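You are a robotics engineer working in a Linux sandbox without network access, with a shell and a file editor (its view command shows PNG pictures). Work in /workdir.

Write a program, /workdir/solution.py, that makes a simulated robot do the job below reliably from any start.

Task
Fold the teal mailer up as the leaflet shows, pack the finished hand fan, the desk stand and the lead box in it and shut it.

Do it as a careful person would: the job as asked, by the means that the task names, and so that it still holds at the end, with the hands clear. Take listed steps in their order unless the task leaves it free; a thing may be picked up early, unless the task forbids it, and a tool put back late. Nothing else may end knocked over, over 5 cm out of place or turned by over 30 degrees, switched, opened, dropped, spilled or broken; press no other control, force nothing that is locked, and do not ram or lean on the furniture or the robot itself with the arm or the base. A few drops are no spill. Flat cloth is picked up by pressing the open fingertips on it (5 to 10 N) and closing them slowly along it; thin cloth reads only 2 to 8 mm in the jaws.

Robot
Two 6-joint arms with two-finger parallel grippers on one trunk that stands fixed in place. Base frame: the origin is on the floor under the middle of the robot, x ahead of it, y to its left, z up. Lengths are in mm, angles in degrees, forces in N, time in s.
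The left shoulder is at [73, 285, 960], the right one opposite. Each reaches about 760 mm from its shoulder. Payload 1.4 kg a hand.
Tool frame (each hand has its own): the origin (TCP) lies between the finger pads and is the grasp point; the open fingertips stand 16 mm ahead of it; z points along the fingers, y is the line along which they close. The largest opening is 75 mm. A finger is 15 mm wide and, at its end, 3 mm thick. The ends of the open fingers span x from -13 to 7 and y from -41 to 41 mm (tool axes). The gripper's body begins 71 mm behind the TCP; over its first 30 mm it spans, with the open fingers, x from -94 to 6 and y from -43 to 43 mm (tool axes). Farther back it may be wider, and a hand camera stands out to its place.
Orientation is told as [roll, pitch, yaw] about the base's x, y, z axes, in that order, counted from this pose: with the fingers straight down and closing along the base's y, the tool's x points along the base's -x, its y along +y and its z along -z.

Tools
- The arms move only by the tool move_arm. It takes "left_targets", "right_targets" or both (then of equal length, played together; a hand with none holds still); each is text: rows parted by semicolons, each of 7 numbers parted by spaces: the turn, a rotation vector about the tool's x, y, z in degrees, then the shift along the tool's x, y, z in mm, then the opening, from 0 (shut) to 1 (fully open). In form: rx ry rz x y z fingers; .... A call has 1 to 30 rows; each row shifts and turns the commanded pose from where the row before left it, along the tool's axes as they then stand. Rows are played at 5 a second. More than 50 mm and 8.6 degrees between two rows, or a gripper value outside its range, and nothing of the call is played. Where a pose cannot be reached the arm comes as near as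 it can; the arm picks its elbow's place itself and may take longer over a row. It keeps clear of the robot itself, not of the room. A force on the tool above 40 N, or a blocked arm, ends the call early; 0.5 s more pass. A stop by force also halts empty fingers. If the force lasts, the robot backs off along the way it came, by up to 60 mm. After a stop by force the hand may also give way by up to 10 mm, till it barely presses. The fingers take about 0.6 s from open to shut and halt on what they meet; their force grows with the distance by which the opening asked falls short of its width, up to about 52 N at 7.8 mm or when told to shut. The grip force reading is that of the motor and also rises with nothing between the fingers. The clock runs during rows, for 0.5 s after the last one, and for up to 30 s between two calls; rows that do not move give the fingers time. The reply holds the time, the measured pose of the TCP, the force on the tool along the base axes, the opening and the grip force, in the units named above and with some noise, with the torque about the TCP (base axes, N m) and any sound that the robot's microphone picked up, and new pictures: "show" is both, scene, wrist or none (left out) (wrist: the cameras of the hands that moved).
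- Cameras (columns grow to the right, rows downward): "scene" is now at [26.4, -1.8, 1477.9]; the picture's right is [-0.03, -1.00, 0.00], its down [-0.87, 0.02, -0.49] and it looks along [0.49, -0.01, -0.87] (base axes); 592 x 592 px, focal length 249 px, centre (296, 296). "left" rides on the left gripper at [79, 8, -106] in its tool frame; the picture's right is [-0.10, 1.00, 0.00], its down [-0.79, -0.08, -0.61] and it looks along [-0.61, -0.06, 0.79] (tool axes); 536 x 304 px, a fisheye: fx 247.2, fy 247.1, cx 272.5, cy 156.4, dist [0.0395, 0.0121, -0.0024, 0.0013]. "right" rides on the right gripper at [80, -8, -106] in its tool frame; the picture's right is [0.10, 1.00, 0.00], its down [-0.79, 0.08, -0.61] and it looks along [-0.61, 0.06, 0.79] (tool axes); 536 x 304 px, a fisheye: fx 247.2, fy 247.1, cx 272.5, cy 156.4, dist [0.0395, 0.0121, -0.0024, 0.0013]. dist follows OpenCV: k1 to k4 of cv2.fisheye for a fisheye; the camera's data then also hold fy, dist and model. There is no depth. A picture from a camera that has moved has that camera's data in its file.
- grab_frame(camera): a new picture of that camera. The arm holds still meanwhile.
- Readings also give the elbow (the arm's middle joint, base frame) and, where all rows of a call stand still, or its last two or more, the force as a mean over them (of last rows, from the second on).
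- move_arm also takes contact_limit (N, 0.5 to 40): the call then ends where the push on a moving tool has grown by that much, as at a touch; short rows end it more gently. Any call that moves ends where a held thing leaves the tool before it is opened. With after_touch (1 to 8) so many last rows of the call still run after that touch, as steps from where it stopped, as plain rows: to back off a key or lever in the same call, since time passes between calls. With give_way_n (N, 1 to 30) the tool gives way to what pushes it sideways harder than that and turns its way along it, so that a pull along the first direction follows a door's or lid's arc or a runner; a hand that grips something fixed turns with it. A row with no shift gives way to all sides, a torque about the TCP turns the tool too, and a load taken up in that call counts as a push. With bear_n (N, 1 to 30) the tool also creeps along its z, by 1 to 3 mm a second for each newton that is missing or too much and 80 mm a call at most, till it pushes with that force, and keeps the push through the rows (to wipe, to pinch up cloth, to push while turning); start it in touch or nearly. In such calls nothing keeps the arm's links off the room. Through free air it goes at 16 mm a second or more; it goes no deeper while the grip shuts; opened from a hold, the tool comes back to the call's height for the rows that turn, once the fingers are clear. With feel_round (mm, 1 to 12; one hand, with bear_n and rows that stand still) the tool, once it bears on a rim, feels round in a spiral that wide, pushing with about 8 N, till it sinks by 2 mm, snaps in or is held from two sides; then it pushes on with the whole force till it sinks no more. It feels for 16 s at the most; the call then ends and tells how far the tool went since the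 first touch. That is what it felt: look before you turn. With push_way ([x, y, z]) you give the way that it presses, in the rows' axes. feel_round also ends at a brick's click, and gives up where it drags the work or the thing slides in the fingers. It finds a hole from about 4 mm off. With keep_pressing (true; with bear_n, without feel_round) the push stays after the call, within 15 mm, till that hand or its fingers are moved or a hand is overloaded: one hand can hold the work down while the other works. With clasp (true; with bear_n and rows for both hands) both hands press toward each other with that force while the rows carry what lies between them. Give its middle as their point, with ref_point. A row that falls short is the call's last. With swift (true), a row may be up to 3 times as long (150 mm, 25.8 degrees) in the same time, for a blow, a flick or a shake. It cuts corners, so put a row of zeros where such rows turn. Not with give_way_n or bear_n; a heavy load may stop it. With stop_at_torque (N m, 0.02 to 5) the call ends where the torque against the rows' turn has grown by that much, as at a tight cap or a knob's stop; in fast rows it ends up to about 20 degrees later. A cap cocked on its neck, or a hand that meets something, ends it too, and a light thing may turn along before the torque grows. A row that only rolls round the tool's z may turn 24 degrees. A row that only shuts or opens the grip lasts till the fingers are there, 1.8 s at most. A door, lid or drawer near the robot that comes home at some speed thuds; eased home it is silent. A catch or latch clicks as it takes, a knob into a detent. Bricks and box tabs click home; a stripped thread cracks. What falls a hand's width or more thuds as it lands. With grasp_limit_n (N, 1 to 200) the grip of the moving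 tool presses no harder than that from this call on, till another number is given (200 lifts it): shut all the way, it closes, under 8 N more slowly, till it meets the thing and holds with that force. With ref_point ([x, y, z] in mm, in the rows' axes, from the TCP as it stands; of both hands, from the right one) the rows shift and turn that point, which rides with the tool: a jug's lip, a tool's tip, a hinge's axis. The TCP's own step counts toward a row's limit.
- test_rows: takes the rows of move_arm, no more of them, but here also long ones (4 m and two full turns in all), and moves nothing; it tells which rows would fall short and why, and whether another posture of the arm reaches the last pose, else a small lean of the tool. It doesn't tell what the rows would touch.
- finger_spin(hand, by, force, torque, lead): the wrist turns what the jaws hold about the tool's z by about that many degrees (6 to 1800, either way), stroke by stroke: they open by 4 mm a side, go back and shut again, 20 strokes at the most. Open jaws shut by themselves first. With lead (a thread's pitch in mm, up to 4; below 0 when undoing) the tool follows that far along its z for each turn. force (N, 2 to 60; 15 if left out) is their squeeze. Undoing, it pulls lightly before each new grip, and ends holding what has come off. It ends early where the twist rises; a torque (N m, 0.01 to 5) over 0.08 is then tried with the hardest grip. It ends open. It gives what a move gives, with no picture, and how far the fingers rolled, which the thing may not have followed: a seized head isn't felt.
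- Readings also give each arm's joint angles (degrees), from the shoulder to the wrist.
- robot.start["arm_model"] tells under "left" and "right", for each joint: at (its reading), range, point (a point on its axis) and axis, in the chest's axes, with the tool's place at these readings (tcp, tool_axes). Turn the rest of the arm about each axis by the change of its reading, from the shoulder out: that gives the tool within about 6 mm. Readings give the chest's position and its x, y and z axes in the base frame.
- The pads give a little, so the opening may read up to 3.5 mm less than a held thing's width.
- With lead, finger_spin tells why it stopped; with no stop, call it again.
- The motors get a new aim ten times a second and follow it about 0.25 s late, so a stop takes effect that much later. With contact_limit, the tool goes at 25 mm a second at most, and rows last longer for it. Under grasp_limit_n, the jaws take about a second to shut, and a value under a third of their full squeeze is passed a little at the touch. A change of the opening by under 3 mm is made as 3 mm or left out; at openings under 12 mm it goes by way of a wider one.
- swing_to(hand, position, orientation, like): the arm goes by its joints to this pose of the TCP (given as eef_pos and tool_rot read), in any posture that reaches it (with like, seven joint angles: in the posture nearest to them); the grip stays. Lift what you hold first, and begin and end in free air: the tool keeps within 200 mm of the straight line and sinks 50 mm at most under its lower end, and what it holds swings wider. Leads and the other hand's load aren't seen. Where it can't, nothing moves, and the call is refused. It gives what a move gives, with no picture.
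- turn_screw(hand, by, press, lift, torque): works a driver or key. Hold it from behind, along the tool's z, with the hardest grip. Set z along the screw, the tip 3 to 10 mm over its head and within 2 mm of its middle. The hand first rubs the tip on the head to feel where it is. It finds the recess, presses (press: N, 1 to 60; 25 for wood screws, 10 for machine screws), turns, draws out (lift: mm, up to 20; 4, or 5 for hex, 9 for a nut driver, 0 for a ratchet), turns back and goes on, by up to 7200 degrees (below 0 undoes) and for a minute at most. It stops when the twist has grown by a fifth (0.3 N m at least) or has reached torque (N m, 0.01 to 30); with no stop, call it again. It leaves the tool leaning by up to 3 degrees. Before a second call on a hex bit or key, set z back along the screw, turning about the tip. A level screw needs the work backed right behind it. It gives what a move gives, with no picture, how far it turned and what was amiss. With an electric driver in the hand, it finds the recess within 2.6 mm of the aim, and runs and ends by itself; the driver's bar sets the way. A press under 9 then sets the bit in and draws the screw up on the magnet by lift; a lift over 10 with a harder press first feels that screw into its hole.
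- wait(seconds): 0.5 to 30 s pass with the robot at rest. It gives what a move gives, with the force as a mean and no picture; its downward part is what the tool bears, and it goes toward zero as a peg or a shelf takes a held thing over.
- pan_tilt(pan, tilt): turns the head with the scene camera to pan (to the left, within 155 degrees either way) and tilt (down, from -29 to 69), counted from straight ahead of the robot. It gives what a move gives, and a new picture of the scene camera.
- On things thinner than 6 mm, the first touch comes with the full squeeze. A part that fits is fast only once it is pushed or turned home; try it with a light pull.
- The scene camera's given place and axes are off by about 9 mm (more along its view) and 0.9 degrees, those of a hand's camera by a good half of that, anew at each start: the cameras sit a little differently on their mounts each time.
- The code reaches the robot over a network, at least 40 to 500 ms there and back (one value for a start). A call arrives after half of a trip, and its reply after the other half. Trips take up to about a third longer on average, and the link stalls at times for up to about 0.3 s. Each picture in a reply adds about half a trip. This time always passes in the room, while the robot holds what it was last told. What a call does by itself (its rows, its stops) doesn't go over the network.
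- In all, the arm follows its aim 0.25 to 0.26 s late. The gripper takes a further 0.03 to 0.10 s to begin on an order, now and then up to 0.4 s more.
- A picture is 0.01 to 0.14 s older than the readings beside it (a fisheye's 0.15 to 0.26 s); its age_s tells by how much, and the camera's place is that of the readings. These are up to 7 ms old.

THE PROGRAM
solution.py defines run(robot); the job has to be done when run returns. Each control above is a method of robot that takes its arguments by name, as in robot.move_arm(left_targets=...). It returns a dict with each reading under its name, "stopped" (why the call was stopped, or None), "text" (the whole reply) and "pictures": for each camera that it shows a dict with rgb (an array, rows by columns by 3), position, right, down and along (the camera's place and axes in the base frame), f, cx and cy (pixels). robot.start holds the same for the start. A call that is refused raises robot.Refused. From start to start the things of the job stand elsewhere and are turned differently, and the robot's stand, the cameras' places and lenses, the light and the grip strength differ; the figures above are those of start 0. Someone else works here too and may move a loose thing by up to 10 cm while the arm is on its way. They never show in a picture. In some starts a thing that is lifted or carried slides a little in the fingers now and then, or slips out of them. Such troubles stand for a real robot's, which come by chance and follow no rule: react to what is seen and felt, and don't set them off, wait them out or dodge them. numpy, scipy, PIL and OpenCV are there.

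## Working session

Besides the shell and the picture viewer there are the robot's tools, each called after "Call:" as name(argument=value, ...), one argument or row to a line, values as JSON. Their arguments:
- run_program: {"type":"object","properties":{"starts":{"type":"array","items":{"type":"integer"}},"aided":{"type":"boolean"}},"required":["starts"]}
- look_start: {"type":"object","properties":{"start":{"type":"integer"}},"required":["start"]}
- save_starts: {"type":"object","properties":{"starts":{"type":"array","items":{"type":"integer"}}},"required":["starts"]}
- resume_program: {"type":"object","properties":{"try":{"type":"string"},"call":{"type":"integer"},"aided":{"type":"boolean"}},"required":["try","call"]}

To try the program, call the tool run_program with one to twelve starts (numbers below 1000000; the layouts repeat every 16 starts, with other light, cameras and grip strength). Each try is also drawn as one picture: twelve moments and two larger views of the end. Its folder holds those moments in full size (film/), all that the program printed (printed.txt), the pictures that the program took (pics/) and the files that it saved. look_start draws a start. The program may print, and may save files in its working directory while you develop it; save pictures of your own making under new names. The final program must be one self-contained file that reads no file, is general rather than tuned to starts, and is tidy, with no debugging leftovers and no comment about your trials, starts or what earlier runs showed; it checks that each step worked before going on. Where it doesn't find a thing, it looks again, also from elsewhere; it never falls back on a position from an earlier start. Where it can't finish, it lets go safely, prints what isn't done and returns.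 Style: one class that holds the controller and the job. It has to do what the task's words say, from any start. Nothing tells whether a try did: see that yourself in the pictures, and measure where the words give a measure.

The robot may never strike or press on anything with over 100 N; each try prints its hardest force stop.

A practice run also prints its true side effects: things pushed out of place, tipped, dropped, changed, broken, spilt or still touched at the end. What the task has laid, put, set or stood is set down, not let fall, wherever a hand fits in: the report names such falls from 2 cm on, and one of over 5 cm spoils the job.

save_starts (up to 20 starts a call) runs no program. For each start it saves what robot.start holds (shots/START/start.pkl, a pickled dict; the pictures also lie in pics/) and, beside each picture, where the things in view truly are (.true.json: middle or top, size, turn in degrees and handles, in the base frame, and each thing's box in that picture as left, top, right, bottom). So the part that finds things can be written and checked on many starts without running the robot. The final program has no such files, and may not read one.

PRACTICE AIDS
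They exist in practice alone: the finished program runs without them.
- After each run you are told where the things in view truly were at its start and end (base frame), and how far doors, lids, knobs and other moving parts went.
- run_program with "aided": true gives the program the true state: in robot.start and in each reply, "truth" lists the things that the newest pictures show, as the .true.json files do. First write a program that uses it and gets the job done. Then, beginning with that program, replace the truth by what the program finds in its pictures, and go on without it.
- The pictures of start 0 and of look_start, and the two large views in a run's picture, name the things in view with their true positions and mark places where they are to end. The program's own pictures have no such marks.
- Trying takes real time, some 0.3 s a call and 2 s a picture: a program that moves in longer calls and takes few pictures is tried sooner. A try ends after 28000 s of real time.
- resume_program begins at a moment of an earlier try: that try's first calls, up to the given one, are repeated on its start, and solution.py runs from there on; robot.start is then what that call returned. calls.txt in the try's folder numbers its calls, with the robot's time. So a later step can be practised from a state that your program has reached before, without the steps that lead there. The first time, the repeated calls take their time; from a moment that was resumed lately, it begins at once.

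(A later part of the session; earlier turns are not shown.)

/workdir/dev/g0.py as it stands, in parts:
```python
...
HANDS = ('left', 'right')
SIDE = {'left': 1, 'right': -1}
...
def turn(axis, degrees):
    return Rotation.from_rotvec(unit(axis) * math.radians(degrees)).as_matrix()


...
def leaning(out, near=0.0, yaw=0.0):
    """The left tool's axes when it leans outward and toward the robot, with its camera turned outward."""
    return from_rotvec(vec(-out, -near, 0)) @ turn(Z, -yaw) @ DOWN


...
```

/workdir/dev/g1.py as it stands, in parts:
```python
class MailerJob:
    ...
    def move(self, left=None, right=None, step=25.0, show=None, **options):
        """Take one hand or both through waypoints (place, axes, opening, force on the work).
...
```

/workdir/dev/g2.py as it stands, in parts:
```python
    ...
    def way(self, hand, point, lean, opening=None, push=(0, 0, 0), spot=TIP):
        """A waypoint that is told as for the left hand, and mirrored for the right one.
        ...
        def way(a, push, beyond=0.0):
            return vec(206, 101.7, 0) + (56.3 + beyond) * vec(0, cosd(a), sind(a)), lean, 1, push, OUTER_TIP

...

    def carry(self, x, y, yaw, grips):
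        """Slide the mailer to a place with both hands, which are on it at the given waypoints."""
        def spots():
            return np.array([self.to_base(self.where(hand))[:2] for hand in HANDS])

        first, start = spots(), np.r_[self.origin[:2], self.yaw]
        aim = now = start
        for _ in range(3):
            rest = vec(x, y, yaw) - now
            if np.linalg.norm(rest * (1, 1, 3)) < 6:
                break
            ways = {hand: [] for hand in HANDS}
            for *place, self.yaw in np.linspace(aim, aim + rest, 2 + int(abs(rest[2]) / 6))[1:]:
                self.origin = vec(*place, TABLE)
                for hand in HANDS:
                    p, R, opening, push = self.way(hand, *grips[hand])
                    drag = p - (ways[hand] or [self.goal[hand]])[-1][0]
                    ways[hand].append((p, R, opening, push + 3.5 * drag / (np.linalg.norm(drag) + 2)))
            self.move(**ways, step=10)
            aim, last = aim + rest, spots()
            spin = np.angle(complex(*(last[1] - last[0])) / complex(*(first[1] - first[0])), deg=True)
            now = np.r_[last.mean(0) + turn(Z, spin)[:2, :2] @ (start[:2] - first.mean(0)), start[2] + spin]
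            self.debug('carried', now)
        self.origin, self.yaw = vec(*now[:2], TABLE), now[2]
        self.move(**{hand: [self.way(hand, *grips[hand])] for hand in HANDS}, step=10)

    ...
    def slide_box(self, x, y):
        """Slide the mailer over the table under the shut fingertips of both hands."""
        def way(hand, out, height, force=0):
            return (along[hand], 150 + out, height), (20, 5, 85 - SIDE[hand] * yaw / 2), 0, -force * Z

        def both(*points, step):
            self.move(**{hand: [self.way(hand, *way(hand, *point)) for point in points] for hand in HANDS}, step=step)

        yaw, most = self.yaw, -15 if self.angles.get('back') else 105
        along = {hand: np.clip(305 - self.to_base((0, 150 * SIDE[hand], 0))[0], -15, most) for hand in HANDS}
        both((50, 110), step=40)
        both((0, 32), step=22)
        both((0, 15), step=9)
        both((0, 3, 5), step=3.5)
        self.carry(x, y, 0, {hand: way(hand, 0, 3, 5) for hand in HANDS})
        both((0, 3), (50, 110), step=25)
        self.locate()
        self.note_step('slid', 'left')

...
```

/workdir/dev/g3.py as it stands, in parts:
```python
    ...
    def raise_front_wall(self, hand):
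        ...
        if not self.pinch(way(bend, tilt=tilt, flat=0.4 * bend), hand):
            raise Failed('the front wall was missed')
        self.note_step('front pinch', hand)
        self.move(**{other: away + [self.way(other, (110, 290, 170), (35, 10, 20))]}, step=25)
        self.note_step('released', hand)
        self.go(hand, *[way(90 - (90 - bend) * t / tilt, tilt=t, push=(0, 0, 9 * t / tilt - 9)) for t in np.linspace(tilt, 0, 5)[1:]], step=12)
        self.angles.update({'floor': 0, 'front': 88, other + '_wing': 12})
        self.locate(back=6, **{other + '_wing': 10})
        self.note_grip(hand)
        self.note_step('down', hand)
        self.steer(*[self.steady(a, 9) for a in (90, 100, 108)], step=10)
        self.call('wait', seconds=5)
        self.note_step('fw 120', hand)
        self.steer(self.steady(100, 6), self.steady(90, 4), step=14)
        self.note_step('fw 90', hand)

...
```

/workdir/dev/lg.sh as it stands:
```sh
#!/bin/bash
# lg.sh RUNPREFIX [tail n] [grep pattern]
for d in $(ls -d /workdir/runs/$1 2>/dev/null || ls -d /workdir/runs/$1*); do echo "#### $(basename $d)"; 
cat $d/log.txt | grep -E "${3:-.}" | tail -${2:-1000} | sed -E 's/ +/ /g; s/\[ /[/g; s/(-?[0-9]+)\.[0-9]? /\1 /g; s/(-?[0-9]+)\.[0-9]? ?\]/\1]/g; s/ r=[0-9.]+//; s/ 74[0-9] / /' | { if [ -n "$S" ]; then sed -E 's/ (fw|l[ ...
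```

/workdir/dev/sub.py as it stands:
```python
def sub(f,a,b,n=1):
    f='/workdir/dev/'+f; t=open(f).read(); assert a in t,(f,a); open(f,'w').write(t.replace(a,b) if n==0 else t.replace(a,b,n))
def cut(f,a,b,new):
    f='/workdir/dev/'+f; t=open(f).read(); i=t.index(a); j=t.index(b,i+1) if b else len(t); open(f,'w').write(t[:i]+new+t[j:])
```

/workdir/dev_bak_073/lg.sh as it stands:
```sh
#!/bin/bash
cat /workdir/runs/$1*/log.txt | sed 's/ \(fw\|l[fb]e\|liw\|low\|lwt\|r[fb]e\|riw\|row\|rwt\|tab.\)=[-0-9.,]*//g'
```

Call:
run_program(
  starts=[0,3,5,10,12,14,7],
  aided=true,
)

```text
start 0: the program ran to its end; ended at 688 s after 436 calls; force stops 0; side effects: none; picture: runs/078_start0/film.png
truly, at the start (base frame, mm): teal mailer middle [402.0, -107.0, 741.0], turned -88.0 degrees; finished hand fan middle [641.0, 224.0, 762.0], turned 95.0 degrees; teal mailer inside top [406.0, -107.0, 743.0], turned -88.0 degrees; desk stand middle [478.0, -407.0, 753.0], turned -51.0 degrees; lead box middle [575.0, -397.0, 751.0], turned 175.0 degrees; teal mailer left front ear middle [303.0, 29.0, 741.0], turned to -0.0 degrees (shut 90.0, open 0.0); teal mailer front wall middle [306.0, -109.0, 741.0], turned to 0.0 degrees (shut 90.0, open 0.0); teal mailer left outer wall middle [398.0, 39.0, 741.0], turned to 0.0 degrees (shut 90.0, open 0.0); teal mailer left wall top middle [397.0, 75.0, 741.0], turned to 0.0 degrees (shut 90.0, open 0.0); teal mailer left inner wall middle [396.0, 110.0, 741.0], turned to 0.0 degrees (shut 90.0, open 0.0); teal mailer left back ear middle [493.0, 35.0, 741.0], turned to 0.0 degrees (shut 90.0, open 0.0); folded orange t-shirt middle [510.0, -624.0, 769.0], turned -89.0 degrees; teal mailer right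 front ear middle [311.0, -248.0, 741.0], turned to -0.0 degrees (shut 90.0, open 0.0); folded orange t-shirt middle [516.0, -632.0, 749.0], turned -91.0 degrees; teal mailer back wall middle [499.0, -104.0, 741.0], turned to -0.0 degrees (shut 90.0, open 0.0); teal mailer right outer wall middle [406.0, -253.0, 741.0], turned to 0.0 degrees (shut 90.0, open 0.0)
truly, at the end (base frame, mm): teal mailer middle [440.0, 3.0, 741.0], turned -102.0 degrees; finished hand fan middle [428.0, 15.0, 765.0], turned -99.0 degrees; teal mailer inside top [444.0, 2.0, 743.0], turned -102.0 degrees; desk stand middle [490.0, 39.0, 756.0], turned 80.0 degrees; lead box middle [472.0, -53.0, 754.0], turned -103.0 degrees; teal mailer left lid wing middle [511.0, 109.0, 870.0], turned to 47.2 degrees (shut 90.0, open 0.0); teal mailer right lid wing middle [465.0, -129.0, 870.0], turned to 27.1 degrees (shut 90.0, open 0.0); teal mailer left wall top middle [464.0, 110.0, 806.0], turned to 92.6 degrees (shut 90.0, open 0.0); teal mailer left outer wall middle [464.0, 114.0, 774.0], turned to 89.6 degrees (shut 90.0, open 0.0); teal mailer left front ear middle [429.0, 118.0, 773.0], turned to 89.6 degrees (shut 90.0, open 0.0); teal mailer left inner wall middle [463.0, 107.0, 774.0], turned to 86.8 degrees (shut 90.0, open 0.0); teal mailer right wall top middle [416.0, -105.0, 806.0], turned to 91.4 degrees (shut 90.0, open 0.0); teal mailer tuck flap middle [477.0, -5.0, 942.0], turned to 69.0 degrees (shut 90.0, open 0.0); teal mailer right outer wall middle [415.0, -108.0, 774.0], turned to 89.6 degrees (shut 90.0, open 0.0); teal mailer lid middle [502.0, -11.0, 869.0], turned to -1.7 degrees (shut 90.0, open 0.0); teal mailer right inner wall middle [417.0, -101.0, 774.0],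 turned to 88.0 degrees (shut 90.0, open 0.0)
truly, parts that move: teal mailer left front ear turns from 90 (shut) to 0 (open) degrees: -0 at the start, -0 to 151.7 on the way, 89.6 at the end; teal mailer front wall turns from 90 (shut) to 0 (open) degrees: 0 at the start, 0 to 108.2 on the way, 89.3 at the end; teal mailer left outer wall turns from 90 (shut) to 0 (open) degrees: 0 at the start, -0.3 to 90.4 on the way, 89.6 at the end; teal mailer left wall top turns from 90 (shut) to 0 (open) degrees: 0 at the start, 0 to 94.1 on the way, 92.6 at the end; teal mailer left inner wall turns from 90 (shut) to 0 (open) degrees: 0 at the start, 0 to 112.2 on the way, 86.8 at the end; teal mailer left back ear turns from 90 (shut) to 0 (open) degrees: 0 at the start, -13.9 to 155.5 on the way, 89.6 at the end; teal mailer right front ear turns from 90 (shut) to 0 (open) degrees: -0 at the start, -0 to 147.1 on the way, 89.6 at the end; teal mailer back wall turns from 90 (shut) to 0 (open) degrees: -0 at the start, -0 to 92.1 on the way, 88.8 at the end

start 3: the program ran to its end; ended at 133 s after 93 calls; force stops 0; side effects: none; picture: runs/078_start3/film.png
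truly, at the start (base frame, mm): teal mailer middle [350.0, 96.0, 741.0], turned -118.0 degrees; finished hand fan middle [426.0, 397.0, 762.0], turned -12.0 degrees; teal mailer inside top [353.0, 94.0, 743.0], turned -118.0 degrees; desk stand middle [368.0, -256.0, 753.0], turned 163.0 degrees; lead box middle [623.0, -174.0, 751.0], turned 146.0 degrees; teal mailer right back ear middle [369.0, -71.0, 741.0], turned to 0.0 degrees (shut 90.0, open 0.0); teal mailer right wall top middle [265.0, -65.0, 741.0], turned to 0.0 degrees (shut 90.0, open 0.0); teal mailer right outer wall middle [282.0, -33.0, 741.0], turned to 0.0 degrees (shut 90.0, open 0.0); teal mailer right inner wall middle [249.0, -96.0, 741.0], turned to 0.0 degrees (shut 90.0, open 0.0); teal mailer left outer wall middle [418.0, 225.0, 741.0], turned to 0.0 degrees (shut 90.0, open 0.0); teal mailer left front ear middle [330.0, 263.0, 741.0], turned to -0.0 degrees (shut 90.0, open 0.0); teal mailer front wall middle [265.0, 141.0, 741.0], turned to 0.0 degrees (shut 90.0, open 0.0); teal mailer left wall top middle [435.0, 257.0, 741.0], turned to 0.0 degrees (shut 90.0, open 0.0); teal mailer right lid wing middle [461.0, -106.0, 741.0], turned to 0.0 degrees (shut 90.0, open 0.0); teal mailer left back ear middle [499.0, 174.0, 741.0], turned to 0.0 degrees (shut 90.0, open 0.0); teal mailer back wall middle [435.0, 51.0, 741.0], turned to -0.0 degrees (shut 90.0, open 0.0)
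truly, at the end (base frame, mm): teal mailer middle [350.0, 96.0, 741.0], turned -118.0 degrees; finished hand fan middle [530.0, 399.0, 762.0], turned 105.0 degrees; teal mailer inside top [353.0, 94.0, 743.0], turned -118.0 degrees; desk stand middle [508.0, -303.0, 753.0], turned -178.0 degrees; lead box middle [519.0, -231.0, 751.0], turned -179.0 degrees; folded orange t-shirt middle [405.0, -485.0, 769.0], turned -91.0 degrees; folded orange t-shirt middle [414.0, -486.0, 749.0], turned -92.0 degrees; teal mailer left front ear middle [330.0, 263.0, 741.0], turned to -0.0 degrees (shut 90.0, open 0.0); teal mailer left inner wall middle [451.0, 288.0, 741.0], turned to 0.0 degrees (shut 90.0, open 0.0); black charging lead middle [329.0, 663.0, 742.0]; teal mailer left wall top middle [435.0, 257.0, 741.0], turned to 0.0 degrees (shut 90.0, open 0.0); teal mailer left outer wall middle [418.0, 225.0, 741.0], turned to 0.0 degrees (shut 90.0, open 0.0); teal mailer front wall middle [265.0, 141.0, 741.0], turned to 0.0 degrees (shut 90.0, open 0.0); narrow black plug middle [451.0, 638.0, 745.0], turned -90.0 degrees; teal mailer right inner wall middle [249.0, -96.0, 741.0], turned to 0.0 degrees (shut 90.0, open 0.0); wide black plug middle [452.0, 686.0, 745.0], turned -90.0 degrees
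truly, parts that move: teal mailer right back ear turns from 90 (shut) to 0 (open) degrees: 0 at the start, 0 to 0 on the way, 0 at the end; teal mailer right wall top turns from 90 (shut) to 0 (open) degrees: 0 at the start, 0 to 0 on the way, 0 at the end; teal mailer right outer wall turns from 90 (shut) to 0 (open) degrees: 0 at the start, 0 to 0 on the way, 0 at the end; teal mailer right inner wall turns from 90 (shut) to 0 (open) degrees: 0 at the start, 0 to 0 on the way, 0 at the end; teal mailer left outer wall turns from 90 (shut) to 0 (open) degrees: 0 at the start, 0 to 0 on the way, 0 at the end; teal mailer left front ear turns from 90 (shut) to 0 (open) degrees: -0 at the start, -0 to -0 on the way, -0 at the end; teal mailer front wall turns from 90 (shut) to 0 (open) degrees: 0 at the start, 0 to 0 on the way, 0 at the end; teal mailer left wall top turns from 90 (shut) to 0 (open) degrees: 0 at the start, 0 to 0 on the way, 0 at the end

start 5: the program ran to its end; ended at 391 s after 274 calls; force stops 0; side effects: none; picture: runs/078_start5/film.png
truly, at the start (base frame, mm): teal mailer middle [382.0, 16.0, 741.0], turned -84.0 degrees; finished hand fan middle [464.0, 368.0, 762.0], turned 22.0 degrees; teal mailer inside top [386.0, 16.0, 743.0], turned -84.0 degrees; desk stand middle [654.0, -219.0, 753.0], turned -115.0 degrees; lead box middle [561.0, -212.0, 751.0], turned -129.0 degrees; teal mailer left front ear middle [272.0, 143.0, 741.0], turned to -0.0 degrees (shut 90.0, open 0.0); teal mailer front wall middle [286.0, 5.0, 741.0], turned to 0.0 degrees (shut 90.0, open 0.0); teal mailer left outer wall middle [365.0, 161.0, 741.0], turned to 0.0 degrees (shut 90.0, open 0.0); teal mailer left wall top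 middle [361.0, 196.0, 741.0], turned to 0.0 degrees (shut 90.0, open 0.0); teal mailer left inner wall middle [357.0, 232.0, 741.0], turned to 0.0 degrees (shut 90.0, open 0.0); folded orange t-shirt middle [460.0, -524.0, 769.0], turned -89.0 degrees; folded orange t-shirt middle [466.0, -532.0, 749.0], turned -91.0 degrees; teal mailer left back ear middle [461.0, 164.0, 741.0], turned to 0.0 degrees (shut 90.0, open 0.0); teal mailer right front ear middle [303.0, -133.0, 741.0], turned to -0.0 degrees (shut 90.0, open 0.0); teal mailer back wall middle [478.0, 27.0, 741.0], turned to -0.0 degrees (shut 90.0, open 0.0); teal mailer right outer wall middle [398.0, -129.0, 741.0], turned to 0.0 degrees (shut 90.0, open 0.0)
truly, at the end (base frame, mm): teal mailer middle [374.0, 44.0, 741.0], turned -88.0 degrees; finished hand fan middle [526.0, 391.0, 762.0], turned -92.0 degrees; teal mailer inside top [378.0, 44.0, 743.0], turned -88.0 degrees; desk stand middle [654.0, -219.0, 753.0], turned -115.0 degrees; lead box middle [561.0, -212.0, 751.0], turned -129.0 degrees; teal mailer right wall top middle [378.0, -109.0, 796.0], turned to 43.2 degrees (shut 90.0, open 0.0); teal mailer left wall top middle [369.0, 198.0, 796.0], turned to 44.4 degrees (shut 90.0, open 0.0); teal mailer right inner wall middle [377.0, -79.0, 811.0], turned to 63.7 degrees (shut 90.0, open 0.0); teal mailer left inner wall middle [370.0, 167.0, 809.0], turned to 65.8 degrees (shut 90.0, open 0.0); teal mailer left lid wing middle [445.0, 173.0, 869.0], turned to 0.2 degrees (shut 90.0, open 0.0); teal mailer right outer wall middle [378.0, -89.0, 767.0], turned to 51.7 degrees (shut 90.0, open 0.0); teal mailer right front ear middle [324.0, -70.0, 783.0], turned to 84.9 degrees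 (shut 90.0, open 0.0); teal mailer right lid wing middle [452.0, -80.0, 870.0], turned to 2.0 degrees (shut 90.0, open 0.0); teal mailer left outer wall middle [369.0, 178.0, 767.0], turned to 51.1 degrees (shut 90.0, open 0.0); teal mailer left front ear middle [317.0, 153.0, 783.0], turned to 88.9 degrees (shut 90.0, open 0.0); teal mailer right back ear middle [416.0, -66.0, 776.0], turned to 87.3 degrees (shut 90.0, open 0.0)
truly, parts that move: teal mailer left front ear turns from 90 (shut) to 0 (open) degrees: -0 at the start, -0 to 154.3 on the way, 88.9 at the end; teal mailer front wall turns from 90 (shut) to 0 (open) degrees: 0 at the start, 0 to 108.1 on the way, 83.9 at the end; teal mailer left outer wall turns from 90 (shut) to 0 (open) degrees: 0 at the start, -0.1 to 91 on the way, 51.1 at the end; teal mailer left wall top turns from 90 (shut) to 0 (open) degrees: 0 at the start, 0 to 80.5 on the way, 44.4 at the end; teal mailer left inner wall turns from 90 (shut) to 0 (open) degrees: 0 at the start, 0 to 112.4 on the way, 65.8 at the end; teal mailer left back ear turns from 90 (shut) to 0 (open) degrees: 0 at the start, -23.4 to 171.5 on the way, 99.2 at the end; teal mailer right front ear turns from 90 (shut) to 0 (open) degrees: -0 at the start, -0 to 155.4 on the way, 84.9 at the end; teal mailer back wall turns from 90 (shut) to 0 (open) degrees: -0 at the start, -0 to 92.1 on the way, 84.6 at the end

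start 10: the program ran to its end; ended at 285 s after 184 calls; force stops 0; side effects: fan box front is still touched; picture: runs/078_start10/film.png
truly, at the start (base frame, mm): teal mailer middle [395.0, 107.0, 741.0], turned -100.0 degrees; finished hand fan middle [456.0, 464.0, 762.0], turned -155.0 degrees; teal mailer inside top [399.0, 107.0, 743.0], turned -100.0 degrees; desk stand middle [418.0, -201.0, 753.0], turned -65.0 degrees; lead box middle [625.0, -131.0, 751.0], turned 55.0 degrees; teal mailer left front ear middle [324.0, 260.0, 741.0], turned to -0.0 degrees (shut 90.0, open 0.0); teal mailer right front ear middle [277.0, -13.0, 741.0], turned to -0.0 degrees (shut 90.0, open 0.0); teal mailer left outer wall middle [419.0, 251.0, 741.0], turned to 0.0 degrees (shut 90.0, open 0.0); teal mailer front wall middle [300.0, 123.0, 741.0], turned to 0.0 degrees (shut 90.0, open 0.0); teal mailer right wall top middle [364.0, -72.0, 741.0], turned to 0.0 degrees (shut 90.0, open 0.0); teal mailer right inner wall middle [358.0, -107.0, 741.0], turned to 0.0 degrees (shut 90.0, open 0.0); teal mailer right outer wall middle [370.0, -37.0, 741.0], turned to 0.0 degrees (shut 90.0, open 0.0); teal mailer left wall top middle [425.0, 286.0, 741.0], turned to 0.0 degrees (shut 90.0, open 0.0); teal mailer left inner wall middle [431.0, 321.0, 741.0], turned to 0.0 degrees (shut 90.0, open 0.0); teal mailer left back ear middle [512.0, 228.0, 741.0], turned to 0.0 degrees (shut 90.0, open 0.0); teal mailer right back ear middle [465.0, -45.0, 741.0], turned to 0.0 degrees (shut 90.0, open 0.0)
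truly, at the end (base frame, mm): teal mailer middle [369.0, 103.0, 741.0], turned -89.0 degrees; finished hand fan middle [533.0, 443.0, 762.0], turned 103.0 degrees; teal mailer inside top [373.0, 103.0, 743.0], turned -89.0 degrees; desk stand middle [514.0, -253.0, 753.0], turned 179.0 degrees; lead box middle [516.0, -180.0, 751.0], turned 0.0 degrees; teal mailer front wall middle [304.0, 102.0, 774.0], turned to 87.8 degrees (shut 90.0, open 0.0); teal mailer left front ear middle [301.0, 240.0, 773.0], turned to -0.3 degrees (shut 90.0, open 0.0); teal mailer left outer wall middle [366.0, 249.0, 742.0], turned to 0.6 degrees (shut 90.0, open 0.0); teal mailer left wall top middle [366.0, 285.0, 742.0], turned to 1.1 degrees (shut 90.0, open 0.0); teal mailer back wall middle [457.0, 105.0, 764.0], turned to 43.7 degrees (shut 90.0, open 0.0); teal mailer left back ear middle [453.0, 243.0, 763.0], turned to 1.2 degrees (shut 90.0, open 0.0); teal mailer left inner wall middle [365.0, 320.0, 743.0], turned to 0.0 degrees (shut 90.0, open 0.0); teal mailer right inner wall middle [373.0, -114.0, 742.0], turned to -0.1 degrees (shut 90.0, open 0.0); teal mailer right lid wing middle [492.0, -21.0, 849.0], turned to 3.4 degrees (shut 90.0, open 0.0); teal mailer right wall top middle [373.0, -79.0, 742.0], turned to 0.1 degrees (shut 90.0, open 0.0); teal mailer right front ear middle [307.0, -37.0, 773.0], turned to 0.0 degrees (shut 90.0, open 0.0)
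truly, parts that move: teal mailer left front ear turns from 90 (shut) to 0 (open) degrees: -0 at the start, -0.3 to 3.3 on the way, -0.3 at the end; teal mailer right front ear turns from 90 (shut) to 0 (open) degrees: -0 at the start, -0 to -0 on the way, 0 at the end; teal mailer left outer wall turns from 90 (shut) to 0 (open) degrees: 0 at the start, -0.1 to 3.4 on the way, 0.6 at the end; teal mailer front wall turns from 90 (shut) to 0 (open) degrees: 0 at the start, 0 to 107.9 on the way, 87.8 at the end; teal mailer right wall top turns from 90 (shut) to 0 (open) degrees: 0 at the start, 0 to 0.2 on the way, 0.1 at the end; teal mailer right inner wall turns from 90 (shut) to 0 (open) degrees: 0 at the start, -0.1 to 0 on the way, -0.1 at the end; teal mailer right outer wall turns from 90 (shut) to 0 (open) degrees: 0 at the start, 0 to 0.8 on the way, 0.1 at the end; teal mailer left wall top turns from 90 (shut) to 0 (open) degrees: 0 at the start, 0 to 1.6 on the way, 1.1 at the end

start 12: the program ran to its end; ended at 90 s after 58 calls; force stops 0; side effects: none; picture: runs/078_start12/film.png
truly, at the start (base frame, mm): teal mailer middle [390.0, -35.0, 741.0], turned -60.0 degrees; finished hand fan middle [712.0, 297.0, 762.0], turned 38.0 degrees; teal mailer inside top [394.0, -33.0, 743.0], turned -60.0 degrees; desk stand middle [319.0, -350.0, 753.0], turned 114.0 degrees; lead box middle [567.0, -337.0, 751.0], turned -130.0 degrees; teal mailer left outer wall middle [317.0, 91.0, 741.0], turned to 0.0 degrees (shut 90.0, open 0.0); teal mailer left wall top middle [299.0, 122.0, 741.0], turned to 0.0 degrees (shut 90.0, open 0.0); teal mailer right front ear middle [378.0, -203.0, 741.0], turned to -0.0 degrees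 (shut 90.0, open 0.0); teal mailer left inner wall middle [281.0, 152.0, 741.0], turned to 0.0 degrees (shut 90.0, open 0.0); teal mailer left back ear middle [403.0, 132.0, 741.0], turned to 0.0 degrees (shut 90.0, open 0.0); teal mailer left front ear middle [238.0, 37.0, 741.0], turned to -0.0 degrees (shut 90.0, open 0.0); teal mailer front wall middle [307.0, -84.0, 741.0], turned to 0.0 degrees (shut 90.0, open 0.0); teal mailer right outer wall middle [464.0, -161.0, 741.0], turned to 0.0 degrees (shut 90.0, open 0.0); teal mailer right wall top middle [482.0, -192.0, 741.0], turned to 0.0 degrees (shut 90.0, open 0.0); teal mailer back wall middle [474.0, 13.0, 741.0], turned to -0.0 degrees (shut 90.0, open 0.0); teal mailer right inner wall middle [500.0, -223.0, 741.0], turned to 0.0 degrees (shut 90.0, open 0.0)
truly, at the end (base frame, mm): teal mailer middle [390.0, -35.0, 741.0], turned -60.0 degrees; finished hand fan middle [712.0, 297.0, 762.0], turned 38.0 degrees; teal mailer inside top [394.0, -33.0, 743.0], turned -60.0 degrees; desk stand middle [626.0, -408.0, 753.0], turned -179.0 degrees; lead box middle [567.0, -337.0, 751.0], turned -130.0 degrees; black charging lead middle [379.0, 563.0, 742.0]; folded orange t-shirt middle [449.0, -583.0, 769.0], turned -89.0 degrees; folded orange t-shirt middle [463.0, -584.0, 749.0], turned -91.0 degrees; teal mailer right front ear middle [378.0, -203.0, 741.0], turned to -0.0 degrees (shut 90.0, open 0.0); teal mailer left inner wall middle [281.0, 152.0, 741.0], turned to 0.0 degrees (shut 90.0, open 0.0); narrow black plug middle [501.0, 538.0, 745.0], turned -90.0 degrees; wide black plug middle [502.0, 586.0, 745.0], turned -90.0 degrees; teal mailer left wall top middle [299.0, 122.0, 741.0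], turned to 0.0 degrees (shut 90.0, open 0.0); teal mailer left back ear middle [403.0, 132.0, 741.0], turned to 0.0 degrees (shut 90.0, open 0.0); teal mailer right inner wall middle [500.0, -223.0, 741.0], turned to 0.0 degrees (shut 90.0, open 0.0); teal mailer right wall top middle [482.0, -192.0, 741.0], turned to 0.0 degrees (shut 90.0, open 0.0)
truly, parts that move: teal mailer left outer wall turns from 90 (shut) to 0 (open) degrees: 0 at the start, 0 to 0 on the way, 0 at the end; teal mailer left wall top turns from 90 (shut) to 0 (open) degrees: 0 at the start, 0 to 0 on the way, 0 at the end; teal mailer right front ear turns from 90 (shut) to 0 (open) degrees: -0 at the start, -0 to -0 on the way, -0 at the end; teal mailer left inner wall turns from 90 (shut) to 0 (open) degrees: 0 at the start, 0 to 0 on the way, 0 at the end; teal mailer left back ear turns from 90 (shut) to 0 (open) degrees: 0 at the start, 0 to 0 on the way, 0 at the end; teal mailer left front ear turns from 90 (shut) to 0 (open) degrees: -0 at the start, -0 to -0 on the way, -0 at the end; teal mailer front wall turns from 90 (shut) to 0 (open) degrees: 0 at the start, 0 to 0 on the way, 0 at the end; teal mailer right outer wall turns from 90 (shut) to 0 (open) degrees: 0 at the start, 0 to 0 on the way, 0 at the end

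start 14: the program ran to its end; ended at 118 s after 76 calls; force stops 0; side effects: none; picture: runs/078_start14/film.png
truly, at the start (base frame, mm): teal mailer middle [298.0, -44.0, 741.0], turned -62.0 degrees; finished hand fan middle [479.0, 287.0, 762.0], turned 12.0 degrees; teal mailer inside top [301.0, -42.0, 743.0], turned -62.0 degrees; desk stand middle [414.0, -341.0, 753.0], turned 155.0 degrees; lead box middle [528.0, -286.0, 751.0], turned 22.0 degrees; teal mailer left outer wall middle [230.0, 85.0, 741.0], turned to 0.0 degrees (shut 90.0, open 0.0); teal mailer left back ear middle [317.0, 123.0, 741.0], turned to 0.0 degrees (shut 90.0, open 0.0); teal mailer left wall top middle [213.0, 117.0, 741.0], turned to 0.0 degrees (shut 90.0, open 0.0); teal mailer back wall middle [383.0, 1.0, 741.0], turned to -0.0 degrees (shut 90.0, open 0.0); teal mailer left front ear middle [149.0, 35.0, 741.0], turned to -0.0 degrees (shut 90.0, open 0.0); teal mailer left inner wall middle [197.0, 148.0, 741.0], turned to 0.0 degrees (shut 90.0, open 0.0); teal mailer front wall middle [212.0, -89.0, 741.0], turned to 0.0 degrees (shut 90.0, open 0.0); teal mailer left lid wing middle [409.0, 157.0, 741.0], turned to 0.0 degrees (shut 90.0, open 0.0); teal mailer lid middle [467.0, 45.0, 741.0], turned to -0.0 degrees (shut 90.0, open 0.0); folded orange t-shirt middle [360.0, -574.0, 769.0], turned -89.0 degrees; folded orange t-shirt middle [366.0, -582.0, 749.0], turned -91.0 degrees
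truly, at the end (base frame, mm): teal mailer middle [298.0, -44.0, 741.0], turned -62.0 degrees; finished hand fan middle [520.0, 343.0, 762.0], turned -92.0 degrees; teal mailer inside top [301.0, -42.0, 743.0], turned -62.0 degrees; desk stand middle [520.0, -374.0, 753.0], turned -178.0 degrees; lead box middle [528.0, -286.0, 751.0], turned 22.0 degrees; black charging lead middle [279.0, 563.0, 742.0]; folded orange t-shirt middle [360.0, -574.0, 769.0], turned -89.0 degrees; folded orange t-shirt middle [366.0, -582.0, 749.0], turned -91.0 degrees; narrow black plug middle [401.0, 538.0, 745.0], turned -90.0 degrees; teal mailer right front ear middle [278.0, -211.0, 741.0], turned to -0.0 degrees (shut 90.0, open 0.0); wide black plug middle [402.0, 586.0, 745.0], turned -90.0 degrees; teal mailer right inner wall middle [399.0, -236.0, 741.0], turned to 0.0 degrees (shut 90.0, open 0.0); teal mailer right wall top middle [382.0, -205.0, 741.0], turned to 0.0 degrees (shut 90.0, open 0.0); teal mailer left inner wall middle [197.0, 148.0, 741.0], turned to 0.0 degrees (shut 90.0, open 0.0); teal mailer right outer wall middle [366.0, -173.0, 741.0], turned to 0.0 degrees (shut 90.0, open 0.0); narrow yellow plug middle [401.0, 673.0, 745.0], turned -90.0 degrees
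truly, parts that move: teal mailer left outer wall turns from 90 (shut) to 0 (open) degrees: 0 at the start, 0 to 0 on the way, 0 at the end; teal mailer left back ear turns from 90 (shut) to 0 (open) degrees: 0 at the start, 0 to 0 on the way, 0 at the end; teal mailer left wall top turns from 90 (shut) to 0 (open) degrees: 0 at the start, 0 to 0 on the way, 0 at the end; teal mailer back wall turns from 90 (shut) to 0 (open) degrees: -0 at the start, -0 to -0 on the way, -0 at the end; teal mailer left front ear turns from 90 (shut) to 0 (open) degrees: -0 at the start, -0 to -0 on the way, -0 at the end; teal mailer left inner wall turns from 90 (shut) to 0 (open) degrees: 0 at the start, 0 to 0 on the way, 0 at the end; teal mailer front wall turns from 90 (shut) to 0 (open) degrees: 0 at the start, 0 to 0 on the way, 0 at the end; teal mailer left lid wing turns from 90 (shut) to 0 (open) degrees: 0 at the start, 0 to 0 on the way, 0 at the end

start 7: the program ran to its end; ended at 537 s after 293 calls; force stops 0; side effects: none; picture: runs/078_start7/film.png
truly, at the start (base frame, mm): teal mailer middle [418.0, 53.0, 741.0], turned -109.0 degrees; finished hand fan middle [584.0, 278.0, 762.0], turned 148.0 degrees; teal mailer inside top [422.0, 52.0, 743.0], turned -109.0 degrees; desk stand middle [567.0, -212.0, 753.0], turned 3.0 degrees; lead box middle [363.0, -275.0, 751.0], turned 17.0 degrees; teal mailer front wall middle [327.0, 84.0, 741.0], turned to 0.0 degrees (shut 90.0, open 0.0); teal mailer right inner wall middle [348.0, -153.0, 741.0], turned to 0.0 degrees (shut 90.0, open 0.0); teal mailer right wall top middle [359.0, -119.0, 741.0], turned to 0.0 degrees (shut 90.0, open 0.0); teal mailer left front ear middle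 [373.0, 215.0, 741.0], turned to -0.0 degrees (shut 90.0, open 0.0); teal mailer right outer wall middle [371.0, -85.0, 741.0], turned to 0.0 degrees (shut 90.0, open 0.0); teal mailer right front ear middle [283.0, -47.0, 741.0], turned to -0.0 degrees (shut 90.0, open 0.0); teal mailer left outer wall middle [466.0, 191.0, 741.0], turned to 0.0 degrees (shut 90.0, open 0.0); teal mailer right back ear middle [463.0, -109.0, 741.0], turned to 0.0 degrees (shut 90.0, open 0.0); teal mailer left wall top middle [477.0, 225.0, 741.0], turned to 0.0 degrees (shut 90.0, open 0.0); teal mailer back wall middle [510.0, 22.0, 741.0], turned to -0.0 degrees (shut 90.0, open 0.0); teal mailer left inner wall middle [489.0, 258.0, 741.0], turned to 0.0 degrees (shut 90.0, open 0.0)
truly, at the end (base frame, mm): teal mailer middle [388.0, 37.0, 741.0], turned -93.0 degrees; finished hand fan middle [534.0, 382.0, 762.0], turned 105.0 degrees; teal mailer inside top [392.0, 37.0, 743.0], turned -93.0 degrees; desk stand middle [567.0, -212.0, 753.0], turned 3.0 degrees; lead box middle [514.0, -316.0, 751.0], turned -1.0 degrees; teal mailer left wall top middle [395.0, 190.0, 796.0], turned to 45.7 degrees (shut 90.0, open 0.0); teal mailer right lid wing middle [452.0, -92.0, 870.0], turned to 2.5 degrees (shut 90.0, open 0.0); teal mailer right wall top middle [382.0, -73.0, 807.0], turned to 89.6 degrees (shut 90.0, open 0.0); teal mailer left inner wall middle [393.0, 159.0, 808.0], turned to 66.8 degrees (shut 90.0, open 0.0); teal mailer left outer wall middle [394.0, 171.0, 767.0], turned to 51.1 degrees (shut 90.0, open 0.0); teal mailer right outer wall middle [382.0, -76.0, 774.0], turned to 89.6 degrees (shut 90.0, open 0.0); teal mailer left lid wing middle [465.0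, 160.0, 870.0], turned to -0.4 degrees (shut 90.0, open 0.0); teal mailer right inner wall middle [383.0, -69.0, 775.0], turned to 89.7 degrees (shut 90.0, open 0.0); teal mailer left front ear middle [355.0, 151.0, 774.0], turned to 84.3 degrees (shut 90.0, open 0.0); teal mailer right back ear middle [419.0, -75.0, 774.0], turned to 89.5 degrees (shut 90.0, open 0.0); teal mailer left back ear middle [429.0, 145.0, 774.0], turned to 89.2 degrees (shut 90.0, open 0.0)
truly, parts that move: teal mailer front wall turns from 90 (shut) to 0 (open) degrees: 0 at the start, 0 to 108 on the way, 84 at the end; teal mailer right inner wall turns from 90 (shut) to 0 (open) degrees: 0 at the start, 0 to 113.4 on the way, 89.7 at the end; teal mailer right wall top turns from 90 (shut) to 0 (open) degrees: 0 at the start, 0 to 90.8 on the way, 89.6 at the end; teal mailer left front ear turns from 90 (shut) to 0 (open) degrees: -0 at the start, -0 to 141.3 on the way, 84.3 at the end; teal mailer right outer wall turns from 90 (shut) to 0 (open) degrees: 0 at the start, 0 to 90.4 on the way, 89.6 at the end; teal mailer right front ear turns from 90 (shut) to 0 (open) degrees: -0 at the start, -0 to 152.6 on the way, 89.5 at the end; teal mailer left outer wall turns from 90 (shut) to 0 (open) degrees: 0 at the start, -0.2 to 91.4 on the way, 51.1 at the end; teal mailer right back ear turns from 90 (shut) to 0 (open) degrees: 0 at the start, -28.5 to 152.1 on the way, 89.5 at the end
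```

```bash
cd /workdir; for d in runs/078_*; do echo $d $(grep -E "MARK" $d/log.txt | tail -2 | head -1) $(grep EXC $d/log.txt | cut -c1-200); done
```

```text
runs/078_start0 == MARK wings call 436 t 687.7 EXC RuntimeError('wings: right lid wing 27.1') ['run:1656', 'exp:1663', 'shut:1567', 'mark:1603']
runs/078_start10 == MARK fold_walls call 184 t 285.3 EXC RuntimeError('fold_walls: back wall 43.7') ['run:1656', 'exp:1663', 'mark:1603']
runs/078_start12 == MARK cleared call 58 t 89.7 EXC Failed('the right hand cannot reach [ 474. -228. 862.]') ['run:1656', 'exp:1663', 'prepare:1534', 'place_box:789', 'slide_box:775', 'both:771', 'move:412', 'aim:421', 'joints_for:372', 'within_re
runs/078_start14 == MARK cleared call 76 t 117.9 EXC Failed('the right hand cannot reach [ 374. -234. 860.]') ['run:1656', 'exp:1663', 'prepare:1534', 'place_box:789', 'slide_box:775', 'both:771', 'move:412', 'aim:421', 'joints_for:372', 'within_re
runs/078_start3 == MARK cleared call 93 t 133.0 EXC Failed('the left hand cannot reach [405. 298. 870.]') ['run:1656', 'exp:1663', 'prepare:1534', 'place_box:789', 'slide_box:775', 'both:771', 'move:412', 'aim:421', 'joints_for:372', 'within_reach:
runs/078_start5 == MARK fold_sides call 274 t 390.6 EXC RuntimeError('fold_sides: right inner wall 63.7') ['run:1656', 'exp:1663', 'mark:1603']
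runs/078_start7 == MARK fold_sides call 293 t 536.2 EXC RuntimeError('fold_sides: left inner wall 66.8') ['run:1656', 'exp:1663', 'mark:1603']
```

```bash
cd /workdir; python3 - <<'E'
exec(open('/workdir/dev/sub.py').read())
sub('g2.py',"""            return (along[hand], 150 + out, height), (20, 5, 85 - SIDE[hand] * yaw / 2), 0, -force * Z

        def both(*points, step):
            self.move(**{hand: [self.way(hand, *way(hand, *point)) for point in points] for hand in HANDS}, step=step)

        yaw, most = self.yaw, -15 if self.angles.get('back') else 105
""","""            lean = turn(Z, -SIDE[hand] * self.yaw) @ leaning(20, 5, 78)
            return self.way(hand, (along[hand], 150 + out, height), lean, 0, -force * Z)

        def both(*points, step):
            self.move(**{hand: [way(hand, *point) for point in points] for hand in HANDS}, step=step)

        most = -15 if self.angles.get('back') else 105
""")
sub('g2.py',"{hand: way(hand, 0, 3, 5) for hand in HANDS})","lambda hand: way(hand, 0, 3, 5))")
sub('g2.py',"self.way(hand, *grips[hand])","grip(hand)",0)
sub('g2.py',"def carry(self, x, y, yaw, grips):","def carry(self, x, y, yaw, grip):")
E
S=1 W=150 dev/lg.sh 078_start10 24; W=210 dev/lg.sh 078_start5 48 '^\[|locate|  #' | sed -E 's/ \| box//' 
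```

```text
#### 078_start10
[140 217s] holder: l [3 167 5] e=[-1 1 2] F=[-2 1 16] o=0 | box 384 108 -3 1 rwing=56 
[143 224s] bw 60: r [129 -117 136] e=[6 4 5] F=[1 1 -3] o=2 | box 375 106 750 -6 4 bw=41 l=16 rwing=31 
[147 230s] regrip: r [172 -116 100] e=[15 -7 8] F=[6 -1 0] o=2 | box 383 105 -3 0 bw=29 l=14 rwing=33 
[149 233s] bw 79: r [100 -122 140] e=[12 -2 7] F=[5 -2 4] o=2 | box 382 105 -3 0 l=18 rwing=6 
[151 235s] bw 110: r [34 -122 137] e=[14 -1 9] F=[3 -7 9] o=2 | box 382 105 -3 0 l=40 rwing=-4 
[153 238s] bw 135: r [-9 -120 111] e=[19 -0 12] F=[0 -9 10] o=2 | box 382 106 -4 0 l=61 rwing=-6 
 # 154 stopped in row 8 (right hand): the arm was blocked; 
[156 242s] bw 160: r [-27 -117 95] e=[-0 -1 -3] F=[0 -1 1] o=2 | box 381 109 -5 0 rwing=-11 
[158 248s] held: r [-27 -117 95] e=[-0 -1 -3] F=[-0 -2 0] o=2 | box 381 109 -5 0 rwing=-11 
[160 252s] back: r [86 -119 139] e=[21 0 4] F=[1 -3 2] o=2 | box 378 110 -6 0 l=43 rwing=-4 
== MARK back wall call 160 t 252.2
[163 257s] tipped: r [157 -112 76] e=[-7 6 -13] F=[-4 0 1] o=2 | box 322 123 791 -1 40 l=34 rwing=22 
 locate[164] d= [2 -3 ] 1 q 0.95 0.05 floor=40+2 back=29+35
[168 264s] round: l [-61 62 109] e=[-4 0 0] F=[-1 1 -1] o=67 | box 321 123 794 -1 41 bw=40 l=34 rwing=22 
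[170 266s] front pinch: l [-45 58 123] e=[8 -3 11] F=[-1 -1 3] o=2 | box 326 123 799 -1 47 bw=46 l=34 rwing=22 
[172 269s] released: l [-45 58 122] e=[8 -2 10] F=[-0 -0 0] o=2 | box 323 123 796 -3 48 bw=47 
 locate[174] d= [1 -0] -0 q 0.76 0.04 back=43+31 right_wing=3-11
[175 272s] down: l [-64 50 30] e=[-2 6 -4] F=[-1 -0 6] o=2 | box 304 137 -1 0 bw=43 l=36 rwing=3 
[178 280s] fw 120: l [-54 50 27] e=[0 0 -1] F=[-1 -0 7] o=2 | box 304 138 -2 0 bw=43 l=36 rwing=3 
[180 281s] fw 90: l [-67 50 30] e=[-3 -0 -0] F=[0 -0 2 ] o=2 | box 305 139 -1 0 bw=43 l=36 rwing=3 
 locate[183] d= [3 -1 ] -0 q 0.74 0.05 
== MARK fold_walls call 184 t 285.3
EXC RuntimeError('fold_walls: back wall 43.7') ['run:1656', 'exp:1663', 'mark:1603']
== MARK end call 184 t 285.3
#### 078_start5
[138 218s] released: l [-54 53 114] e=[8 -8 12] F=[0 -0 -0] o=2 346 48 785 1 42 bw=74 fw=12 lbe=-3 rwing=4 
 locate[140] d= [2 1] -0 q 0.72 0.04 back=72+3 right_wing=4+2
[141 220s] down: l [-64 49 32] e=[3 1 -2] F=[-1 -0 2 ] o=2 340 57 2 0 bw=72 fw=88 lbe=-6 l=3 rwing=4 
[144 228s] fw 120: l [-53 49 29] e=[0 0 -1] F=[-2 -0 6] o=2 340 57 2 0 bw=72 fw=108 lbe=-6 l=3 rwing=4 
[146 230s] fw 90: l [-68 50 32] e=[-4 1 -0] F=[-0 -0 2] o=2 341 59 2 0 bw=72 fw=90 lbe=-6 l=3 rwing=4 
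 locate[149] d= [2 1] -0 q 0.72 0.04 
[153 240s] ear 1 136: r [33 -80 39] e=[5 2 7] F=[-1 -0 1] o=0 371 44 -1 0 bw=73 fw=88 l=3 rbe=134 rwing=4 
[155 242s] ear 1 154: r [45 -74 34] e=[6 -2 2] F=[-1 -1 2] o=0 371 44 0 0 bw=71 fw=88 l=3 rbe=149 rwing=4 
[157 243s] ear 1 160: r [48 -73 35] e=[6 -2 3] F=[-2 -1 1] o=0 371 44 0 0 bw=71 fw=88 l=3 rbe=153 rwing=4 
[160 247s] ear 1: r [48 -72 34] e=[6 -1 2] F=[-0 -2 1] o=0 371 44 0 0 bw=71 fw=88 l=3 rbe=154 rwing=4 
[162 250s] ear left: r [1 -181 96] e=[1 3 1] F=[-0 -0 -1] o=0 371 44 0 0 bw=71 fw=88 rbe=89 rwing=4 
[165 256s] ear -1 153: r [-32 -80 42] e=[-3 3 -2] F=[-0 -2 -0] o=0 372 44 0 0 bw=71 fw=88 rbe=89 rfe=147 rwing=4 
[167 257s] ear -1 162: r [-37 -77 43 ] e=[-7 2 -2 ] F=[-1 -2 0 ] o=0 372 44 0 0 bw=71 fw=88 lbe=-6 rbe=89 rfe=155 
[170 261s] ear -1: r [-38 -77 43 ] e=[-8 2 -2 ] F=[-0 -2 -0] o=0 372 44 0 0 bw=71 fw=88 lbe=-6 rbe=89 rfe=155 
[172 264s] ear left: r [2 -187 93] e=[2 -2 -1] F=[1 -0 -0] o=0 372 44 0 0 bw=71 fw=88 rbe=89 rfe=90 rwing=4 
[177 271s] wing: r [106 -120 126] e=[2 0 -2] F=[2 -2 -0] o=2 371 45 0 0 bw=73 fw=70 rbe=89 rwing=8 
[182 285s] dressed: r [-2 -278 120 ] e=[-2 1 0 ] F=[-0 0 1] o=0 371 45 1 0 bw=86 fw=70 lbe=-6 l=5 rfe=90 
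[187 290s] under: r [-38 -228 11] e=[-3 -0 -0] F=[1 -0 -1] o=0 373 49 759 -1 6 bw=84 fw=68 lbe=-6 low=2 lwt=3 rbe=89 rfe=90 
[190 292s] lowered: r [-29 -225 19 ] e=[5 -3 -3 ] F=[1 -1 -2] o=0 367 50 0 0 bw=84 fw=70 lbe=-6 rbe=89 rfe=90 riw=6 row=10 rwt=6 
[192 296s] 65: r [-26 -143 107] e=[-4 -0 -2] F=[-0 -1 -2 ] o=0 368 50 1 0 bw=83 fw=70 rbe=89 rfe=90 riw=6 rwing=2 row=69 rwt=6 
[196 300s] 90: r [-31 -97 90] e=[-10 -2 -3] F=[-2 -2 1] o=37 368 50 1 0 bw=83 fw=90 rbe=90 rfe=90 riw=13 rwing=2 row=90 rwt=43 
[199 302s] over: r [-29 -95 72] e=[-6 6 -5] F=[-2 -1 1] o=74 368 50 1 0 bw=84 fw=90 rbe=90 rfe=90 riw=17 rwing=2 row=90 rwt=81 
[202 304s] astride: r [-29 -110 47] e=[-6 -5 -7] F=[1 4 2] o=71 368 50 1 0 bw=85 fw=90 rbe=90 rfe=90 riw=41 rwing=2 row=90 rwt=92 
[205 306s] closing: r [-25 -108 23] e=[-3 -0 -0] F=[0 0 4] o=17 368 50 1 0 bw=86 fw=90 rbe=90 rfe=90 riw=98 rwing=2 row=89 rwt=74 tabr=97.4,2.2
[207 308s] squeezed: r [-24 -111 22] e=[-2 -1 -1] F=[1 1 3] o=8 368 50 1 0 bw=86 fw=90 rbe=90 rfe=90 riw=112 rwing=2 row=90 rwt=68 tabr=107.2,2.0
[211 312s] pressed 0: r [-23 -109 20] e=[-1 0 -6] F=[0 2 11] o=9 368 50 1 0 bw=86 fw=90 rbe=90 rfe=90 riw=106 rwing=2 row=90 rwt=74 tabr=107.1,1.3
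[213 314s] relaxed: r [-25 -109 22] e=[-1 -0 2] F=[-0 -0 8] o=8 368 50 1 0 bw=86 fw=90 rbe=90 rfe=90 riw=106 rwing=2 row=90 rwt=74 tabr=107.1,1.3
[216 317s] handed over: r [-23 -108 21] e=[1 2 -0] F=[1 -0 3] o=8 368 50 1 0 fw=90 rbe=90 rfe=90 riw=106 rwing=2 row=90 rwt=75 tabr=107.1,1.3
[219 326s] ear 1 133: l [32 81 38] e=[3 -1 6] F=[-2 1 2] o=0 368 49 0 0 bw=86 lbe=143 rbe=90 rfe=90 riw=105 row=90 rwt=75 tabr=107.1,1.3
[221 327s] ear 1 161: l [49 72 41] e=[9 0 9] F=[-2 1 2 ] o=0 369 49 0 0 bw=86 fw=88 lbe=170 rbe=90 rfe=90 riw=105 row=90 rwt=75 tabr=107.1,1.3
[224 331s] ear 1: l [50 72 41 ] e=[11 0 9 ] F=[-1 1 1] o=0 369 49 0 0 bw=86 fw=88 lbe=172 l=4 rbe=90 rfe=90 riw=105 row=90 rwt=75 tabr=107.1,1.3
[226 334s] ear left: l [4 183 100] e=[4 -1 5] F=[0 1 -1] o=0 369 49 0 0 fw=88 lbe=99 rbe=90 riw=105 row=90 rwt=75 tabr=107.1,1.3
[229 341s] ear -1 148: l [-26 77 48] e=[2 -5 3] F=[-1 0 0 ] o=0 369 49 0 0 bw=85 fw=87 lbe=99 lfe=140 rbe=90 riw=106 row=90 rwt=75 tabr=107.2,1.2
[231 342s] ear -1 164: l [-38 74 47] e=[-4 -2 2] F=[-1 1 -0] o=0 368 49 0 0 bw=85 fw=84 lbe=99 lfe=153 rbe=90 riw=106 rwing=2 row=90 rwt=75 tabr=107.1,1.3
[234 346s] ear -1: l [-40 73 47] e=[-7 -3 2] F=[-1 1 0] o=0 368 49 0 0 bw=85 fw=84 lbe=99 lfe=154 rbe=90 rfe=90 riw=106 rwing=2 row=90 rwt=75 tabr=107.1,1.3
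[236 349s] ear left: l [1 188 95] e=[1 3 0] F=[-0 -0 -0] o=0 368 49 0 0 fw=84 lfe=89 rbe=90 rfe=90 riw=106 row=90 rwt=75 tabr=107.1,1.3
[241 354s] under: l [-34 231 11 ] e=[0 3 -1 ] F=[0 1 -2 ] o=0 365 49 756 1 7 bw=85 fw=84 lbe=99 lfe=89 rbe=90 rfe=90 riw=106 rwing=2 row=90 rwt=74 tabr=107.1,1.4
[244 356s] lowered: l [-29 228 18] e=[5 6 -3] F=[1 2 -3] o=0 368 49 0 0 bw=85 fw=84 lbe=99 lfe=89 liw=5 low=10 lwt=6 riw=106 rwing=2 row=90 rwt=75 tabr=107.2,1.2
[246 360s] 65: l [-19 143 113] e=[2 0 3] F=[1 2 -0] o=0 369 49 -1 0 fw=84 lbe=99 lfe=89 liw=6 low=70 lwt=7 riw=106 rwing=2 row=90 rwt=75 tabr=107.1,1.2
[250 363s] 90: l [-15 88 102] e=[5 -6 8] F=[-1 1 2 ] o=37 369 49 -1 0 fw=84 lbe=99 lfe=97 liw=12 low=91 lwt=36 riw=105 row=90 rwt=75 tabr=107.1,1.2
[253 365s] over: l [-21 90 78] e=[2 -11 0] F=[-1 -0 2 ] o=75 369 49 -1 0 fw=84 lbe=99 lfe=90 liw=12 low=90 lwt=80 rbe=90 rfe=90 riw=105 rwing=2 row=90 rwt=75 tabr=107.2,1.2
[256 367s] astride: l [-23 107 55] e=[-1 2 -0] F=[0 -1 3] o=71 369 49 -1 0 fw=84 lbe=90 lfe=89 liw=49 low=87 lwt=79 rbe=90 rfe=90 riw=105 row=90 rwt=75 tabr=107.2,1.2
[259 369s] closing: l [-20 105 28] e=[1 -2 4] F=[-0 -1 4] o=17 370 48 -1 0 fw=84 lbe=92 lfe=91 liw=96 low=90 lwt=74 rbe=90 rfe=90 riw=105 row=90 rwt=75 tabl=95.2,2 tabr=107.2,1.2
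[261 371s] squeezed: l [-20 108 27] e=[2 -1 3] F=[-0 -2 3] o=8 370 48 -1 0 fw=84 lbe=90 lfe=90 liw=112 low=90 lwt=68 rbe=90 rfe=90 riw=105 row=90 rwt=75 tabl=107.1,2 tabr=107.1,1.2
[265 375s] pressed 0: l [-17 107 26] e=[4 -2 -0] F=[1 -1 11] o=9 370 48 -1 0 fw=84 lbe=90 lfe=90 liw=112 low=90 lwt=68 rbe=90 rfe=90 riw=105 row=90 rwt=75 tabl=107.1,2 tabr=107.2,1.2
[267 377s] relaxed: l [-20 108 27] e=[-2 1 0] F=[-1 -0 -0] o=8 370 48 -1 0 fw=84 lbe=90 lfe=90 liw=112 low=90 lwt=68 rbe=90 rfe=90 riw=105 row=90 rwt=75 tabl=107.1,2 tabr=107.2,1.2
[271 385s] pressed: r [-15 -112 58] e=[-5 -2 -10] F=[0 1 22] o=7 380 51 1 0 lbe=93 lfe=96 liw=70 low=62 lwt=45 rbe=90 rfe=90 riw=120 row=90 rwt=60 tabr=107.0,2.8
 locate[274] d= [-1 0] -0 q 0.94 0.11 
```

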